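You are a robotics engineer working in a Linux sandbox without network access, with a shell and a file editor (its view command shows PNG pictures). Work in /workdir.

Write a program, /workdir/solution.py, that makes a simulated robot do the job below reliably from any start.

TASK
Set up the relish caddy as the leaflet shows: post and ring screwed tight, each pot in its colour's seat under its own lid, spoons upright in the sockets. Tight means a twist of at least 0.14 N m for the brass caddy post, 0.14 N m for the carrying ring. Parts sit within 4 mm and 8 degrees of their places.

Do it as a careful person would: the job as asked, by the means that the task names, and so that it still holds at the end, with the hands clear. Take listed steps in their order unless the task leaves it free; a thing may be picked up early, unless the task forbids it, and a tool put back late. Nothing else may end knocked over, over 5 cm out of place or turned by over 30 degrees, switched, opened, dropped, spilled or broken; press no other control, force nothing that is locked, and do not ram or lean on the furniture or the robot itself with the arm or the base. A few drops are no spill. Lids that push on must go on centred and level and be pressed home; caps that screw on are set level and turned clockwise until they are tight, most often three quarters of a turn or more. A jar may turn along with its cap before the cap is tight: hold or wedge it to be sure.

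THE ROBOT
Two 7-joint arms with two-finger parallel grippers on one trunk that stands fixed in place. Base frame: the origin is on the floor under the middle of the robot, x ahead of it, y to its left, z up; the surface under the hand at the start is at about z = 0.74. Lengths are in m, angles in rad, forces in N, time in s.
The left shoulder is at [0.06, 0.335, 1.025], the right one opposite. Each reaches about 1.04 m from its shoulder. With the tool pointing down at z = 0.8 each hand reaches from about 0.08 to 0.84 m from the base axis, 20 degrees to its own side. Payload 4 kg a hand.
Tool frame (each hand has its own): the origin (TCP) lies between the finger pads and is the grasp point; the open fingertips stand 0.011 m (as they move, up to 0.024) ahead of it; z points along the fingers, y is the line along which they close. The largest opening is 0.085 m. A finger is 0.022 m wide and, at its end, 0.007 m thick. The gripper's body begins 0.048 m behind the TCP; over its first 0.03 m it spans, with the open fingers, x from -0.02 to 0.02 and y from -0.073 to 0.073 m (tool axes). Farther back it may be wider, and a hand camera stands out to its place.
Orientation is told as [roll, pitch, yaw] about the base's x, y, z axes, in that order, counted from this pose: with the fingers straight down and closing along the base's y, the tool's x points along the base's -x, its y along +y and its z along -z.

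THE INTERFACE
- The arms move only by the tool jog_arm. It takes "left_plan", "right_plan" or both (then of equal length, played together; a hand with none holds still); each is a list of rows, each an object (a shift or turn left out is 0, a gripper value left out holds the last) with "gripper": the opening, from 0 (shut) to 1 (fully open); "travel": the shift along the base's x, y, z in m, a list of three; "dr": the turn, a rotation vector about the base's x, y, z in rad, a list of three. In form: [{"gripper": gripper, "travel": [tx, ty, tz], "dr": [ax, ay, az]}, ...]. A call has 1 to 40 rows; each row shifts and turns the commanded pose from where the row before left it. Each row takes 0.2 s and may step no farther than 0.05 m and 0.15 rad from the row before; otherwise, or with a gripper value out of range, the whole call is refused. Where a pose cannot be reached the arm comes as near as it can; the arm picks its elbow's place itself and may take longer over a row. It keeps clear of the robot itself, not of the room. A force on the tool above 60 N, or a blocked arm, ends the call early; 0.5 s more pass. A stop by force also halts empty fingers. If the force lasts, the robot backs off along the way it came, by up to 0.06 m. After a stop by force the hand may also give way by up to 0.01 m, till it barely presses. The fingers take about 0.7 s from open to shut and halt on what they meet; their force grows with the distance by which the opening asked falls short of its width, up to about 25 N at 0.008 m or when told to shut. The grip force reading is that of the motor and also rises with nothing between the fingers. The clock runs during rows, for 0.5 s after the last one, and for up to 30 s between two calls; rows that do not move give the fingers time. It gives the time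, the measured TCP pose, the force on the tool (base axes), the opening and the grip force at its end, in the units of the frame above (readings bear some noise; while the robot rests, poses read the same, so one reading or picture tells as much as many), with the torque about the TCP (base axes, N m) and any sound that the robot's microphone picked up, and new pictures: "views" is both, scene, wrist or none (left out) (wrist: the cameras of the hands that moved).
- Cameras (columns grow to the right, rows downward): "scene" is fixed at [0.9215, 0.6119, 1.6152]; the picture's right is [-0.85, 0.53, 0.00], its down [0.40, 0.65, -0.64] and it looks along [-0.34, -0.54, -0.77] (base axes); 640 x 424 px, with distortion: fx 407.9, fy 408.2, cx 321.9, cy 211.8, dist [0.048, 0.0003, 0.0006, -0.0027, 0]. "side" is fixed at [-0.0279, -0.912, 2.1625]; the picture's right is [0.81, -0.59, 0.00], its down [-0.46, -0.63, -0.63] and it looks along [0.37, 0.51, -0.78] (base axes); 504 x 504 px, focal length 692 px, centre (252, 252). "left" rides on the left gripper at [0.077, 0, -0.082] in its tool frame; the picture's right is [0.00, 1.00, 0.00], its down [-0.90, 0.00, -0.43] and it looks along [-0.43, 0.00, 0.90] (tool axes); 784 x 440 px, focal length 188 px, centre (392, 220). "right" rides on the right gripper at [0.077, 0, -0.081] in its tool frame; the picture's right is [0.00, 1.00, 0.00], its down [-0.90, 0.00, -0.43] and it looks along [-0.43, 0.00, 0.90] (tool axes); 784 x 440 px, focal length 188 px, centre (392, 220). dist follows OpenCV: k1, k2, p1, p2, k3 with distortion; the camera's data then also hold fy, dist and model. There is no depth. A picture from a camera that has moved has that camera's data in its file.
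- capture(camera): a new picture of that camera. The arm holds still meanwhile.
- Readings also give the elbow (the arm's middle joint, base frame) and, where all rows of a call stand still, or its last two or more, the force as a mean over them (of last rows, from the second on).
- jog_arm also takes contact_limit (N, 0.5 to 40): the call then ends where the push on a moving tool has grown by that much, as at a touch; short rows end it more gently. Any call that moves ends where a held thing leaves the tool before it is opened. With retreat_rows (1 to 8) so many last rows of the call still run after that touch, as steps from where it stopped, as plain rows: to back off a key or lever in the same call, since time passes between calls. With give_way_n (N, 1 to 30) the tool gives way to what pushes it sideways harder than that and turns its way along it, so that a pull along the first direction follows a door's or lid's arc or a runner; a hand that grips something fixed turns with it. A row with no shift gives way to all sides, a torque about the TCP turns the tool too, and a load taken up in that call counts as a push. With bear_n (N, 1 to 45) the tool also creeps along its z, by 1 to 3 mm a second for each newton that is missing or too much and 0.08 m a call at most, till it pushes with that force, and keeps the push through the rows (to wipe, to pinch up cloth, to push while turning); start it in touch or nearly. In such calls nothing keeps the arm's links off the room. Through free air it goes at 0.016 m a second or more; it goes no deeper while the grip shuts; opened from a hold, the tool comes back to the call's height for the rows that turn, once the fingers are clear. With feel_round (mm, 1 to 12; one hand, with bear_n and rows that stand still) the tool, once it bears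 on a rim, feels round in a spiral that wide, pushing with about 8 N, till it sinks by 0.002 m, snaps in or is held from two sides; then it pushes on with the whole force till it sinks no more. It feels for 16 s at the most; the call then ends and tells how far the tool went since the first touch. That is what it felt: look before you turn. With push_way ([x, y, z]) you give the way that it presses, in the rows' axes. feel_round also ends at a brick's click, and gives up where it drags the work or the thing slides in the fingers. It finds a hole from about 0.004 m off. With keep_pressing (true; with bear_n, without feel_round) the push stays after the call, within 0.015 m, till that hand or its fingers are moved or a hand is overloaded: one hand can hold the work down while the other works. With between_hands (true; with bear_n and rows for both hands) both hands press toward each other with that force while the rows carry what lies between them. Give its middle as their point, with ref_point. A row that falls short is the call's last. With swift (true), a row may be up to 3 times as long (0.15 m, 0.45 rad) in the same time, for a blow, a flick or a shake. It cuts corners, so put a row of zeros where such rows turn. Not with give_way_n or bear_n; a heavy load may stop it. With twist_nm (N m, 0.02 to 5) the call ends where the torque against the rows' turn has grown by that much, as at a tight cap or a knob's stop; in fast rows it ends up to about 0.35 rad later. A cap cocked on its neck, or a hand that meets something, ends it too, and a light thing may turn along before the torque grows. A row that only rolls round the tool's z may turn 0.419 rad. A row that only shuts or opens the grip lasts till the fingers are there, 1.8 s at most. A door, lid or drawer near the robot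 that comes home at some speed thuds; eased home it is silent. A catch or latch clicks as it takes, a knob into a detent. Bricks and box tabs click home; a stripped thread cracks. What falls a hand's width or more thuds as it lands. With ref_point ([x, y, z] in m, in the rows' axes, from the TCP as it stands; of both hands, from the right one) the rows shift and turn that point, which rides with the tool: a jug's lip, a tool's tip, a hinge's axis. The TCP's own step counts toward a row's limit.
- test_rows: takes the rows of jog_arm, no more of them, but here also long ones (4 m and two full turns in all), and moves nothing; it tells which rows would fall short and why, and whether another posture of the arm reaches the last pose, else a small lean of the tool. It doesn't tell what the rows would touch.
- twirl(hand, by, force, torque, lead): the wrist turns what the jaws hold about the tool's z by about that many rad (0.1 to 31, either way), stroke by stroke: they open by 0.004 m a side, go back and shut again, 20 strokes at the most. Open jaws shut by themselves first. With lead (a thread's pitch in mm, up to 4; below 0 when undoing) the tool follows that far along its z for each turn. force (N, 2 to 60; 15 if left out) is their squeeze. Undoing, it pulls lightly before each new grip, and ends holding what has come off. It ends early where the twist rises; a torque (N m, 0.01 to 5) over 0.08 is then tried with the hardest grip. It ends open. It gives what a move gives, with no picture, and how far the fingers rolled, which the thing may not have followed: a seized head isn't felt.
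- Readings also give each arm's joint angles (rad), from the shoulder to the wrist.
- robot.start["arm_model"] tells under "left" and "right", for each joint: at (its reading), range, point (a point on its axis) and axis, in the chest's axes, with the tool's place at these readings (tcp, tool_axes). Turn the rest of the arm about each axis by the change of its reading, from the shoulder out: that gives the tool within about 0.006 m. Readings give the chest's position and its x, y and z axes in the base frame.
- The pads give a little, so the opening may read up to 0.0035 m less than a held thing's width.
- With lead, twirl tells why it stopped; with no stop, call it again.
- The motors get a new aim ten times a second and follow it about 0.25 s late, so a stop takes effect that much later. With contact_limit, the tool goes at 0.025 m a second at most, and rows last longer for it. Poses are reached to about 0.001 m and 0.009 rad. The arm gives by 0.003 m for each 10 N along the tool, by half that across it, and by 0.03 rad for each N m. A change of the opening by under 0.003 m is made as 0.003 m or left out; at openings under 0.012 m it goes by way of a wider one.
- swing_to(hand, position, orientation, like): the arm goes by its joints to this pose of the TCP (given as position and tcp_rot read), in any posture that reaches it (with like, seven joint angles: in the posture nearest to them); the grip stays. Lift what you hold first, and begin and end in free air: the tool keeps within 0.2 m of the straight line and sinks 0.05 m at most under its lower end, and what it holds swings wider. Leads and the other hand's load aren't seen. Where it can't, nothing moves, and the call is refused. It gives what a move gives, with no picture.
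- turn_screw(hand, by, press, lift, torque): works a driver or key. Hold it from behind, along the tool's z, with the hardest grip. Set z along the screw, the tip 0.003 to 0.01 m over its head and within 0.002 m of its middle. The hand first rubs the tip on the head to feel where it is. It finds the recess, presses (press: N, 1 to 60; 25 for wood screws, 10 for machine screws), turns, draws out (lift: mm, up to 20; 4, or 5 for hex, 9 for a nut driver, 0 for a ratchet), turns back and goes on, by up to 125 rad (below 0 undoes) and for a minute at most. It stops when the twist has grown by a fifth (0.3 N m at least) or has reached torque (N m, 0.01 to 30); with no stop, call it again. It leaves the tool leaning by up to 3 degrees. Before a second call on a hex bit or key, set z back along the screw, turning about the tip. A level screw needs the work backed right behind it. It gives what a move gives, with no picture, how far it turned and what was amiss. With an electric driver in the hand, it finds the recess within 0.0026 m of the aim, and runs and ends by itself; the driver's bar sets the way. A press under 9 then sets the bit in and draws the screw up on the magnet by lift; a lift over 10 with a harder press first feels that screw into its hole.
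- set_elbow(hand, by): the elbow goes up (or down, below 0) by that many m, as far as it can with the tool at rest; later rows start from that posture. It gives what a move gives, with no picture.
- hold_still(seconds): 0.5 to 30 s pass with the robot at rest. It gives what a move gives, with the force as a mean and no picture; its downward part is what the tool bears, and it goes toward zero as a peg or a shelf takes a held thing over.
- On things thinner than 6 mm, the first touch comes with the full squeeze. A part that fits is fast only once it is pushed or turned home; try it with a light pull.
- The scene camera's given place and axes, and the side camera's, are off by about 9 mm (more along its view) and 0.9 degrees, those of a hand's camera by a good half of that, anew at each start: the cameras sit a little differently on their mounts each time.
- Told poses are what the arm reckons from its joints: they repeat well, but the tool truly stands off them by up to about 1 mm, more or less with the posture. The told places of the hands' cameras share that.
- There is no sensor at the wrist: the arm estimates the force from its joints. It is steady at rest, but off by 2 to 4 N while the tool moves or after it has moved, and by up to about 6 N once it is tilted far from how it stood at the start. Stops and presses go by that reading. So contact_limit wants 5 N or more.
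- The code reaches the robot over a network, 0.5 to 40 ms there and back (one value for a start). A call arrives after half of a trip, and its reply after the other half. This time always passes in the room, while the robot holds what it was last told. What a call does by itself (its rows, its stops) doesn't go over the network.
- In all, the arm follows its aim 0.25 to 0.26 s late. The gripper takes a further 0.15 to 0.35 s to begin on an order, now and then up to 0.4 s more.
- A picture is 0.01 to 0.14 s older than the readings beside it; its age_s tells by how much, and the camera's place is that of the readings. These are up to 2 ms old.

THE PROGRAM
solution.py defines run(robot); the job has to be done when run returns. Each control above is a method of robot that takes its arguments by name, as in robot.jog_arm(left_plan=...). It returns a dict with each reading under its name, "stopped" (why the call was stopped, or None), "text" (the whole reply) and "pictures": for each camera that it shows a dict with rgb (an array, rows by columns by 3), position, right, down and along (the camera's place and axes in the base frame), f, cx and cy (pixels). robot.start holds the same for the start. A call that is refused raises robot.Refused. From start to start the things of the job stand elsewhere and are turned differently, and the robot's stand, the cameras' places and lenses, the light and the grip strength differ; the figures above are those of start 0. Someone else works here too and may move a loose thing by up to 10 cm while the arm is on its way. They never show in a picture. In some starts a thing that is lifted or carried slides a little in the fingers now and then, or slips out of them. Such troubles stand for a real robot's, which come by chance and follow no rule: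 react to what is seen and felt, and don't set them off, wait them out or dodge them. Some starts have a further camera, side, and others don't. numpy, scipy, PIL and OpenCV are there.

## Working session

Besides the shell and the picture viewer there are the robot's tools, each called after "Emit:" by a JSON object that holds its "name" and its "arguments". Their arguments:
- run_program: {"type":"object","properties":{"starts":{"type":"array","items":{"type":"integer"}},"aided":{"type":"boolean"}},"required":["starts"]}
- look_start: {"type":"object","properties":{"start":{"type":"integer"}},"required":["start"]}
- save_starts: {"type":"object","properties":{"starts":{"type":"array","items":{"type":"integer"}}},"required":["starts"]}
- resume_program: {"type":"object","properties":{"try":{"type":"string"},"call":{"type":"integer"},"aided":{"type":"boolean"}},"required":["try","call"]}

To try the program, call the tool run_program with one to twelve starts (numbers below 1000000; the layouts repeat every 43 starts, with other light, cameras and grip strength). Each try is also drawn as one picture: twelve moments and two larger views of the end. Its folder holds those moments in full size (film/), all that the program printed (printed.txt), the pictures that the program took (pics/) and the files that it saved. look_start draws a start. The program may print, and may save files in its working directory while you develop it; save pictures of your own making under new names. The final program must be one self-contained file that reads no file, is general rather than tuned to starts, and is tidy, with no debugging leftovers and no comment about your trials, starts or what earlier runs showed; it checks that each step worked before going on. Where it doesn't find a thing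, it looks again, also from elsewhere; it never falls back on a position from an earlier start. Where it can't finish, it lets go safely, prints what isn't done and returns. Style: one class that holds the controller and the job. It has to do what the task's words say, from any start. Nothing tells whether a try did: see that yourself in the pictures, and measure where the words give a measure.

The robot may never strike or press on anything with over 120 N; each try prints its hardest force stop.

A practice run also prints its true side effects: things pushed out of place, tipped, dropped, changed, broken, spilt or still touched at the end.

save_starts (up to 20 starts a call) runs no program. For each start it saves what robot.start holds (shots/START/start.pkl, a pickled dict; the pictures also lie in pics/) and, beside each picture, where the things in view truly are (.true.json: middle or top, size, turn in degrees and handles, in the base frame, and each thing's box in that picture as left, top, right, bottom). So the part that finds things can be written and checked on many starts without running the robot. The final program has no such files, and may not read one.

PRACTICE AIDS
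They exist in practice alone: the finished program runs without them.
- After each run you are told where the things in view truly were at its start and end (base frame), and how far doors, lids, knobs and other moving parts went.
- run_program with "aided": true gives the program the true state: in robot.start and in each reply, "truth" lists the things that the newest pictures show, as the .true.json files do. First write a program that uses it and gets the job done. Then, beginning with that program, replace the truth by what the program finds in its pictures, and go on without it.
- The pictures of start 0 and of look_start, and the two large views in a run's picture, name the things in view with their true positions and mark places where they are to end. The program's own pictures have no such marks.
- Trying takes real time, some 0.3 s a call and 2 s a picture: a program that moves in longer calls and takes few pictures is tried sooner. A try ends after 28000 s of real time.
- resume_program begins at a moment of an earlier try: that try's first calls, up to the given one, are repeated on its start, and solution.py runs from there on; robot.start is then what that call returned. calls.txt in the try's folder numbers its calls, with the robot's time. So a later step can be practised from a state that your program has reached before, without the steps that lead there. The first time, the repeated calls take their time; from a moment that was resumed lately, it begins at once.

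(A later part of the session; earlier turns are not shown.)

View /workdir/runs/018_start7/film.png

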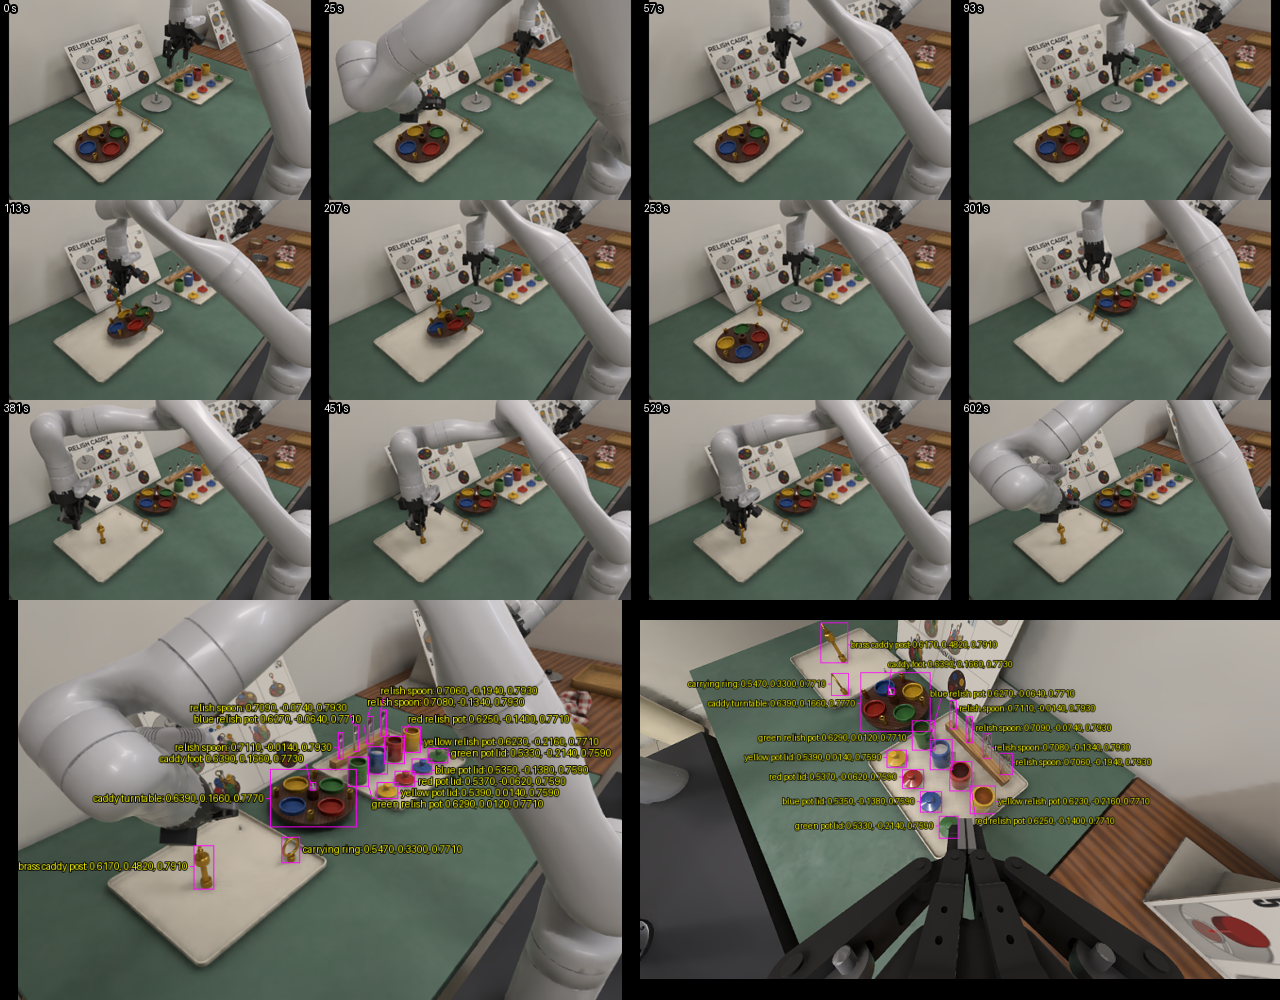

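```bash
cd /workdir; ls; ls tmp | head -80; wc -l tmp/vis.py tmp/job.py tmp/devblock.py; cat tmp/job.py | sed -n 1,420p
```

```text
pics
runs
shots
solution.py
start0
tmp
a.png
b.png
base.py
build.py
c.png
clean.py
col.py
d.png
devblock.py
dig.py
dv.py
dw.py
ed.py
exp011.py
f1.py
f2.py
f3.py
geo.py
job.py
job_v16.py
job_v17.py
models.py
p.pkl
sheet.py
t1.py
t2.py
t3.py
t4.py
t5.py
t6.py
t7.py
t8.py
t9.py
truth.py
vis.py
vis_v16.py
vis_v17.py
  446 tmp/vis.py
  978 tmp/job.py
  125 tmp/devblock.py
 1549 total
SHOULDER = {'left': np.array([0.06, 0.335, 1.025]), 'right': np.array([0.06, -0.335, 1.025])}
SIDE = {'left': 1, 'right': -1}
OTHER = {'left': 'right', 'right': 'left'}
ELBOW_UP = {'left': [0.0, 0.6, -0.6, 1.3, 0.3, 1.4, 2.5], 'right': [-0.6, 0.6, -1.4, 1.4, 0.6, 1.6, 2.4]}
LEAST_YAW = {'left': -45, 'right': -285}
REST = {'left': [0.52, 0.52, 0.98], 'right': [0.52, -0.27, 0.98]}
STATIONS = {'left': [(0.66, 0.22), (0.66, 0.48), (0.60, 0.02), (0.54, 0.34), (0.54, 0.60), (0.50, 0.14)],
            'right': [(0.66, -0.34), (0.64, -0.10), (0.56, 0.08), (0.54, -0.22), (0.60, -0.50), (0.50, -0.02)]}
WRIST, ARM_FOLDED, ARM_STRETCHED = 0.3095, 0.28, 0.728
NUDGES = [(0, 0), (0, 0), (1.3, 0), (-1.3, 0), (0, 1.3), (0, -1.3), (0, 0), (2.2, 1.2), (-2.2, -1.2)]
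PITCH, THREAD_TURNS, TWIST = 0.001, 4, 0.22


def kind(hand, tilt, period, least, pitches, **lengths):
    """How a sort of part is handled; lengths in mm, angles in degrees.

    tilt: lean of the tool; period: turn after which the part looks the same (0: any); least: the support at which
    it counts as seen; pitches: leans at which it may rest after a fall; top: its height; seat: height of its base
    over the table when set in; lead: the way it goes down into its place; grasp: height and width at which it is
    held, girth: the same when it lies; depth: how far the fingertips pass that spot; play: extra opening.
    """
    lengths.setdefault('girth', lengths['grasp'])
    sort = Record(hand=hand, tilt=tilt, period=period, least=least, pitches=pitches,
                  **{name: np.multiply(value, 1e-3) for name, value in lengths.items()})
    sort.spot, sort.width = sort.grasp
    return sort


FOOT = kind('left', 0, 0, 0.45, (0,), top=67, seat=0, lead=0, grasp=(44, 13), depth=12, play=24)
TURNTABLE = kind('left', 0, 360, 0.36, (0, 10, 20, 30), top=35, seat=20, lead=47, grasp=(24, 28), depth=12, play=16)
POST = kind('left', 0, 0, 0.45, (0, 87, 75, 100), top=94, seat=60, lead=7, grasp=(64.5, 26), depth=14, play=16)
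RING = kind('left', 0, 180, 0.45, (0, 96, 82, 110), top=56, seat=145, lead=5, grasp=(34, 5.5), girth=(34, 44),
            depth=9, play=26)
POT = kind('right', 30, 0, 0.48, (0, 90, 15, 75, 105, 30, 60, 45, 180, 165, 120), top=55, seat=28, lead=10,
           grasp=(38, 50), girth=(32, 50), depth=13, play=13)
LID = kind('right', 30, 0, 0.48, (0, 15, 135, 30, 150, 120, 45, 180, 165, 60, 75, 90, 105), top=30, seat=76.5, lead=7,
           grasp=(25, 18), girth=(8, 49.5), depth=5, play=16)
SPOON = kind('right', 40, 360, 0.36, (0, 90, 78, 102, 66), top=98, seat=28, lead=22, grasp=(46, 6), depth=8, play=28)
RACK = kind('right', 0, 360, 0.38, (0,), top=22, seat=0, lead=0, grasp=(0, 0), depth=0, play=0)


def attitude(yaw, tilt=0.0):
    """The tool's axes when it heads toward yaw and its fingers lean forward by tilt."""
    return spin(yaw) @ turn([0, -np.radians(tilt), 0]) @ np.diag([-1.0, 1.0, -1.0])


def rotation_vector(R):
    return Rotation.from_matrix(R).as_rotvec()


def bearing(vector):
    return np.degrees(np.arctan2(vector[1], vector[0]))


def wrap(degrees, period=360):
    return (degrees + period / 2) % period - period / 2


def angle_between(a, b):
    return np.degrees(np.arctan2(np.linalg.norm(np.cross(a, b)), np.dot(a, b)))


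def aligning(a, b):
    """The least rotation that takes the direction a to the direction b."""
    normal = np.cross(a, b)
    return turn(normal / max(np.linalg.norm(normal), 1e-9) * np.radians(angle_between(a, b)))


def at_height(p, z):
    return np.array([p[0], p[1], z])


def middle(part, sort=None):
    return part.p + (sort or part.kind).top / 2 * part.R[:, 2]


def yaw_of(hand, R):
    """The tool's heading, counted through the range that this hand's wrist can turn."""
    return (bearing(R[:, 1]) - 90 - LEAST_YAW[hand]) % 360 + LEAST_YAW[hand]


def within_reach(hand, p, R):
    arm = p - WRIST * R[:, 2] - SHOULDER[hand]
    roll = SIDE[hand] * (yaw_of(hand, R) - bearing(arm))
    return ARM_FOLDED < np.linalg.norm(arm) < ARM_STRETCHED and -25 < roll < 325


def line(hand, start, end, step):
    """Poses from start to end, turning the way round that the wrist allows."""
    (p, R), (q, Q) = start, end
    first, last = yaw_of(hand, R), yaw_of(hand, Q)
    lean = rotation_vector(spin(-last) @ Q @ (spin(-first) @ R).T)
    angle = np.radians(abs(last - first)) + np.linalg.norm(lean)
    count = int(max(1, np.ceil(np.linalg.norm(q - p) / step), np.ceil(angle / 0.14)))
    return [(p + t * (q - p), spin(first + t * (last - first)) @ turn(t * lean) @ spin(-first) @ R)
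            for t in np.arange(1, count + 1) / count]


def grasp_point(part, R, spot, width):
    """Where the TCP stands when a tool with these axes holds the part at the spot."""
    return part.p + spot * part.R[:, 2] - R[:, 2] * (reach_of_tips(width) - part.kind.depth)


def grasp_pose(part, yaw, tilt):
    R = attitude(yaw, tilt)
    return grasp_point(part, R, *part.kind.grasp), R


def resting_poses(part, pitch, level):
    """The part's poses at one lean, with its middle over the origin and its lowest point at the level."""
    sort, poses = part.kind, []
    headings = int(np.ceil(np.sin(np.radians(pitch)) * max(sort.top, 0.04) * np.pi / 0.006 + 1e-6))
    for heading in np.arange(headings) * 360 / headings:
        spins = range(0, sort.period, 10 if sort is TURNTABLE else 30) if sort.period and pitch < 45 else [heading]
        for own in spins:
            R = spin(heading) @ turn([np.radians(pitch), 0, 0]) @ spin(own - heading)
            poses.append((at_height(-sort.top / 2 * R[:, 2], level - (part.shape.skin @ R[2]).min()), R))
    return poses


def tiling(centre, half, step):
    """Shifts within one tile, and the middles of the tiles that cover a rectangle."""
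    tile = 23 * step
    xs, ys = (c + tile * (np.arange(n) - (n - 1) / 2) for c, n in zip(centre, np.ceil(2 * np.array(half) / tile)))
    return lattice(11 * step, step), [np.array([x, y, 0]) for x in xs for y in ys]


class RelishCaddy:
    """Assembles the caddy: the left hand builds the stand, the right hand loads it."""

    def __init__(self, robot):
        self.robot = robot
        self.now = robot.start
        self.aim = {hand: self.pose(hand) for hand in SHOULDER}
        self.mounts = {hand: Record(p=MOUNT_PLACE, R=MOUNT_AXES, margin=17) for hand in SHOULDER}
        self.load = {hand: None for hand in SHOULDER}
        self.tray_spots = {}
        self.parts = []
        self.foot = self.add('foot', FOOT, foot_model())
        self.turntable = self.add('turntable', TURNTABLE, turntable_model())
        self.post = self.add('post', POST, post_model())
        self.ring = self.add('ring', RING, ring_model())
        self.pots = [self.add(f'{colour} pot', POT, pot_model(colour)) for colour in COLOURS]
        self.lids = [self.add(f'{colour} lid', LID, lid_model(colour)) for colour in COLOURS]
        self.spoons = [self.add(f'spoon {k + 1}', SPOON, spoon_model(22.3)) for k in range(4)]
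        self.rack = self.add('spoon rack', RACK, rack_model(RACK_HOLES))
        for k, (pot, lid) in enumerate(zip(self.pots, self.lids)):
            pot.berth = lid.berth = SEAT_RADIUS * way(45 + 90 * k)

    def add(self, name, sort, shape):
        part = Record(name=name, kind=sort, shape=shape, p=None, R=np.eye(3), berth=np.zeros(3),
                      fallen=False, mounted=False, tight=False, done=False)
        self.parts.append(part)
        return part

    def known(self, but=None):
        return [part for part in self.parts if part.p is not None and part is not but]

    # Moving

    def pose(self, hand):
        R = Rotation.from_euler('xyz', self.now[f'{hand}_tcp_rot']).as_matrix() @ attitude(0)
        return np.array(self.now[f'{hand}_position']), R

    def opening(self, hand):
        return self.now[f'{hand}_opening']

    def holding(self, hand):
        return self.load[hand] is not None and self.opening(hand) > 0.002

    def note(self, hand, reply, follow_tool):
        """Takes in a reply. The record of the commanded pose is drawn toward the measured one."""
        self.now = reply
        (p, R), (q, Q) = self.aim[hand], self.pose(hand)
        share = 1.0 if follow_tool else 0.5
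        self.aim[hand] = p + share * (q - p), turn(share * rotation_vector(Q @ R.T)) @ R
        load = self.load[hand]
        if load:
            load.part.p, load.part.R = q + Q @ load.p, Q @ load.R
            if 'left the tool' in reply['text']:
                self.load[hand] = None

    def follow(self, hand, poses, opening=None, **limits):
        """Runs through the poses, one row each. Tells whether the tool got to the end."""
        for first in range(0, len(poses), 40):
            rows, (p, R) = [], self.aim[hand]
            for q, Q in poses[first:first + 40]:
                shift, twist = np.round(q - p, 4), np.round(rotation_vector(Q @ R.T), 4)
                rows.append({'travel': shift.tolist(), 'dr': twist.tolist()})
                p, R = p + shift, turn(twist) @ R
            if opening is not None:
                rows[0]['gripper'] = float(np.clip(opening / 0.085, 0, 1))
            reply = self.robot.jog_arm(**{f'{hand}_plan': rows}, **limits)
            self.aim[hand] = p, R
            short = bool(reply['stopped']) or np.linalg.norm(reply[f'{hand}_position'] - p) > 0.008
            self.note(hand, reply, short)
            if short:
                return False
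        return True

    def move(self, hand, p, R=None, step=0.03, **options):
        end = np.array(p), self.aim[hand][1] if R is None else R
        return self.follow(hand, line(hand, self.aim[hand], end, step), **options)

    def shift(self, hand, by, **options):
        return self.move(hand, self.aim[hand][0] + by, **options)

    def grip(self, hand, opening):
        self.follow(hand, [self.aim[hand]], opening)

    def gap(self, points, spare=None):
        """The least distance of the points from the known parts, up to 0.05."""
        gaps = [0.05]
        for part in self.known(spare):
            near = points[np.linalg.norm(points - part.p, axis=1) < 0.15]
            if len(near):
                gaps.append(distance(near, part))
        return min(gaps)

    def swept(self, hand, poses, opening, slide=0.0):
        """Points on the hand and on its load at the poses; the load may have slid down by so much."""
        local, load = hand_points(opening), self.load[hand]
        points = [p + local @ R.T for p, R in poses]
        if load:
            body = load.p + load.part.shape.skin @ load.R.T
            points += [p + body @ R.T - sag * UP for p, R in poses for sag in {0, slide / 2, slide}]
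        return np.vstack(points)

    def clearance(self, hand, poses, opening, slide=0.0):
        load = self.load[hand]
        return self.gap(self.swept(hand, poses, opening, slide), load and load.part)

    def travel(self, hand, p, R, opening=None):
        """Goes up, across and down, as low as clears the parts, also if the load slides in the fingers."""
        (start, S), load = self.aim[hand], self.load[hand]
        wide = max(self.opening(hand), opening or 0)
        slide = min(0.03, load.part.kind.top - load.part.kind.spot + load.part.kind.depth) if load else 0
        for z in np.arange(max(start[2], p[2]), 1.1, 0.008):
            over, above = (at_height(start, z), S), (at_height(p, z), R)
            across = line(hand, over, above, 0.012)
            high = self.swept(hand, across, wide)[:, 2].min() > TRAY + 0.064
            if high and self.clearance(hand, across, wide, slide) > 0.009:
                break
        poses = []
        for a, b in ((start, S), over), (over, above), (above, (np.array(p), R)):
            if np.linalg.norm(a[0] - b[0]) + np.abs(a[1] - b[1]).max() > 1e-4:
                poses += line(hand, a, b, 0.025 if load else 0.04) + [b]
        return self.follow(hand, poses, opening)

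    def rest(self, hand):
        R = attitude(130 * SIDE[hand], -45)
        if np.linalg.norm(self.aim[hand][0] - REST[hand]) > 0.01:
            self.travel(hand, np.array(REST[hand]), R)

    def take_up_posture(self, hand):
        """Brings an arm whose wrist is wound the other way round into the usual posture."""
        if self.now[f'{hand}_joint angles'][6] < 0:
            place = (SHOULDER[hand] + [0.36, 0, 0.025]).tolist()
            reply = self.robot.swing_to(hand=hand, position=place, orientation=[0, 0, 0], like=ELBOW_UP[hand])
            self.note(hand, reply, True)

    # Looking

    def look(self, hand):
        picture = self.robot.capture(camera=hand)['pictures'][hand]
        view = make_view(picture, self.pose(hand)[0], self.mounts[hand])
        blank_out_fingers(view, view.p, view.R, self.opening(hand), view.mount.margin)
        blank_out_fingers(view, *self.pose(OTHER[hand]), self.opening(OTHER[hand]), 3)
        return view

    def look_from(self, hand, p, R):
        """Takes a picture from the nearest pose that the empty hand can reach with room to spare."""
        p = np.array(p)
        for _ in range(120):
            arm = p - WRIST * R[:, 2] - SHOULDER[hand]
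            if np.linalg.norm(arm) > ARM_STRETCHED:
                p[:2] -= 0.01 * arm[:2]
            elif self.clearance(hand, [(p, R)], 0) < 0.018 or p[2] < TRAY + 0.09:
                p[2] += 0.004
            else:
                break
        self.travel(hand, p, R, 0)
        return self.look(hand)

    def look_across(self, hand, point):
        """A view of a point from the hand's own side, with the camera above the fingers."""
        for azimuth in SIDE[hand] * np.array([130, 115, 145, 100, 85]):
            R = attitude(azimuth, -45)
            p = point + 0.165 * way(azimuth) + 0.095 * UP - R @ MOUNT_PLACE
            if within_reach(hand, p, R):
                break
        return self.look_from(hand, p, R)

    def look_over(self, hand, point, height):
        """Two views down on a point."""
        yaw = bearing(point - SHOULDER[hand]) + 15 * SIDE[hand]
        tilt = 0 if within_reach(hand, at_height(point, TRAY + height + 0.05), attitude(yaw)) else 20
        ahead = 0.05 - 0.005 * tilt
        return [self.look_from(hand, at_height(point, TRAY + height) + spin(yaw) @ [ahead, side, 0], attitude(yaw, tilt))
                for side in (-0.055, 0.055)]

    def best_match(self, part, views, poses, shifts, slack, count, **options):
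        """Fits the likeliest candidates to the views and gives the one that is best confirmed."""
        others = self.known(part)
        best = Record(score=Record(merit=0.0))
        twins = [other.p for other in others if other.kind is part.kind]
        for guess in candidates(part.shape, views, poses, shifts, count, twins):
            fit([guess], views, slack, others, **options)
            guess.score = support(views, guess, others)
            if guess.score.merit > best.score.merit:
                best = guess
        return best

    def adopt(self, part, match, strictness=1.0):
        """Takes over a match's pose if it is good enough; what rides on the turntable goes along with it."""
        if match.score.merit < strictness * part.kind.least:
            return False
        if part is self.turntable and part.mounted:
            change = match.R @ part.R.T
            for rider in self.pots + self.lids + self.spoons:
                if rider.mounted:
                    rider.p, rider.R = match.p + change @ (rider.p - part.p), change @ rider.R
            for other in self.foot, self.post, self.ring:
                if other.mounted:
                    other.p = other.p + match.p - part.p
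        part.p, part.R = match.p, match.R
        return True

    def track(self, views, part, half=0.008):
        """Measures a part that stands about where it is thought to be."""
        turns = (-12, -8, -4, 0, 4, 8, 12) if part.kind.period else (0,)
        slack = [0.01, 0.01, 0, 0, 0, 0.2 * bool(part.kind.period)]
        poses = [(part.p, spin(angle) @ part.R) for angle in turns]
        return self.adopt(part, self.best_match(part, views, poses, lattice(half, 0.001), slack, 2))

    def still_there(self, part, view):
        """Tells whether a view shows the standing part where it is thought to be."""
        lean = 0.03 * (part.kind is SPOON)
        slack = [0.003, 0.003, 0, lean, lean, 0.2 * bool(part.kind.period)]
        match = self.best_match(part, [view], [(part.p, part.R)], lattice(0.003, 0.001), slack, 1)
        self.report(part, match)
        return match.score.merit > 0.75 * part.kind.least and np.linalg.norm(match.p - part.p) < 0.006

    def report(self, part, match):
        pass

    def seek(self, views, part, centre, half, strictness=1.0):
        """Searches a rectangle for a part that stands upright."""
        shifts, tiles = tiling(centre, half, 0.003 if part.kind is TURNTABLE else 0.002)
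        z = TABLE + part.kind.seat if part.mounted or part.kind is FOOT else TRAY
        turns = range(0, part.kind.period or 1, 4 if part.kind is RACK else 10 if part.kind is TURNTABLE else 30)
        poses = [(tile + z * UP, spin(angle)) for tile in tiles for angle in turns]
        slack = [0.01, 0.01, 0.005, 0, 0, 0.2 * bool(part.kind.period)]
        match = self.best_match(part, views, poses, shifts, slack, 8)
        if match.score.merit < part.kind.least:
            return False
        if views[0].mount.margin < 10:
            slack[2] = 0
            matches = [self.best_match(part, views, [(at_height(match.p, height), match.R)], lattice(0.01, 0.001), slack, 1)
                       for height in ([z] if part.mounted else [TABLE, TRAY])]
            match = max(matches, key=lambda found: found.score.merit)
        else:
            match.p = at_height(match.p, z)
        return self.adopt(part, match, strictness)

    def seek_fallen(self, views, part, centre, half):
        """Searches a square for a part that rests in any attitude, on the table or on the caddy."""
        sort = part.kind
        shifts, tiles = tiling(centre, (half, half), 0.003 if sort is TURNTABLE else 0.002)
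        slack = [0.01, 0.01, 0.008, 0.2, 0.2, 0.2]
        rests = [(0, TABLE + sort.seat)] + [(pitch, level) for count in (slice(2), slice(2, None))
                                            for level in (0.742, 0.755, 0.768) for pitch in sort.pitches[count]]
        best = Record(score=Record(merit=0.0))
        for pitch, level in rests:
            poses = [(tile + p, R) for p, R in resting_poses(part, pitch, level) for tile in tiles]
            match = self.best_match(part, views, poses, shifts, slack, 4, widths=(5, 4, 3, 2, 1.5, 1.5))
            if match.score.merit > best.score.merit and lowest(match) > TABLE - 0.004:
                best = match
            if best.score.merit > 0.68:
                break
        return self.adopt(part, best)

    def survey(self, hand, parts, views):
        """Looks over this hand's side of the table, from more and more places, till the parts are found."""
        centre = 0.62, 0.30 if hand == 'left' else -0.16
        for count, place in enumerate(STATIONS[hand]):
            views.append(self.look_from(hand, [*place, 0.96], attitude(20 if hand == 'left' else -5)))
            if count:
                parts = [part for part in parts if not self.seek(views[-2:], part, centre, (0.21, 0.40))]
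                if not parts:
                    return
        raise RuntimeError('could not find: ' + ', '.join(part.name for part in parts))

    def calibrate(self, hand, parts, views):
        """Finds how the camera truly sits on the hand, from views of the same parts at different headings."""
        mount, seeds = self.mounts[hand], []
        for view in views:
            seeds.append([])
            for part in parts:
                slack = [0.01, 0.01, 0.008, 0.02, 0.02, 0.1 * bool(part.kind.period)]
                seed = self.best_match(part, [view], [(part.p, part.R)], lattice(0.026, 0.002), slack, 1,
                                       widths=(5, 4, 3, 2, 1.5))
                seeds[-1].append(seed if seed.score.merit > 0.45 and seed.score.share > 0.6 else None)
        if sum(any(row) for row in seeds) < len(views) - 1:
            return False
        fit(parts, views, [0.02, 0.02, 0, 0, 0, 0.1], parts, (2, 2, 2, 1.5, 1.5, 1.5),
            mount_slack=[0.006] * 3 + [0.01] * 3, seeds=seeds)
        mount.margin = 7
        return np.median([support(views, part, parts).edges for part in parts]) > 0.45

    def get_to_know(self, hand, parts, hub, poses):
        """Finds this hand's parts and calibrates its camera on them."""
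        for _ in range(3):
            self.mounts[hand] = Record(p=MOUNT_PLACE, R=MOUNT_AXES, margin=17)
            views = []
            self.survey(hand, parts, views)
            centre = np.mean([part.p for part in hub], 0)
            views += [self.look_from(hand, centre + offset, attitude(yaw, tilt)) for offset, yaw, tilt in poses]
            if self.calibrate(hand, parts, views):
                centre = np.mean([part.p for part in hub], 0)
```

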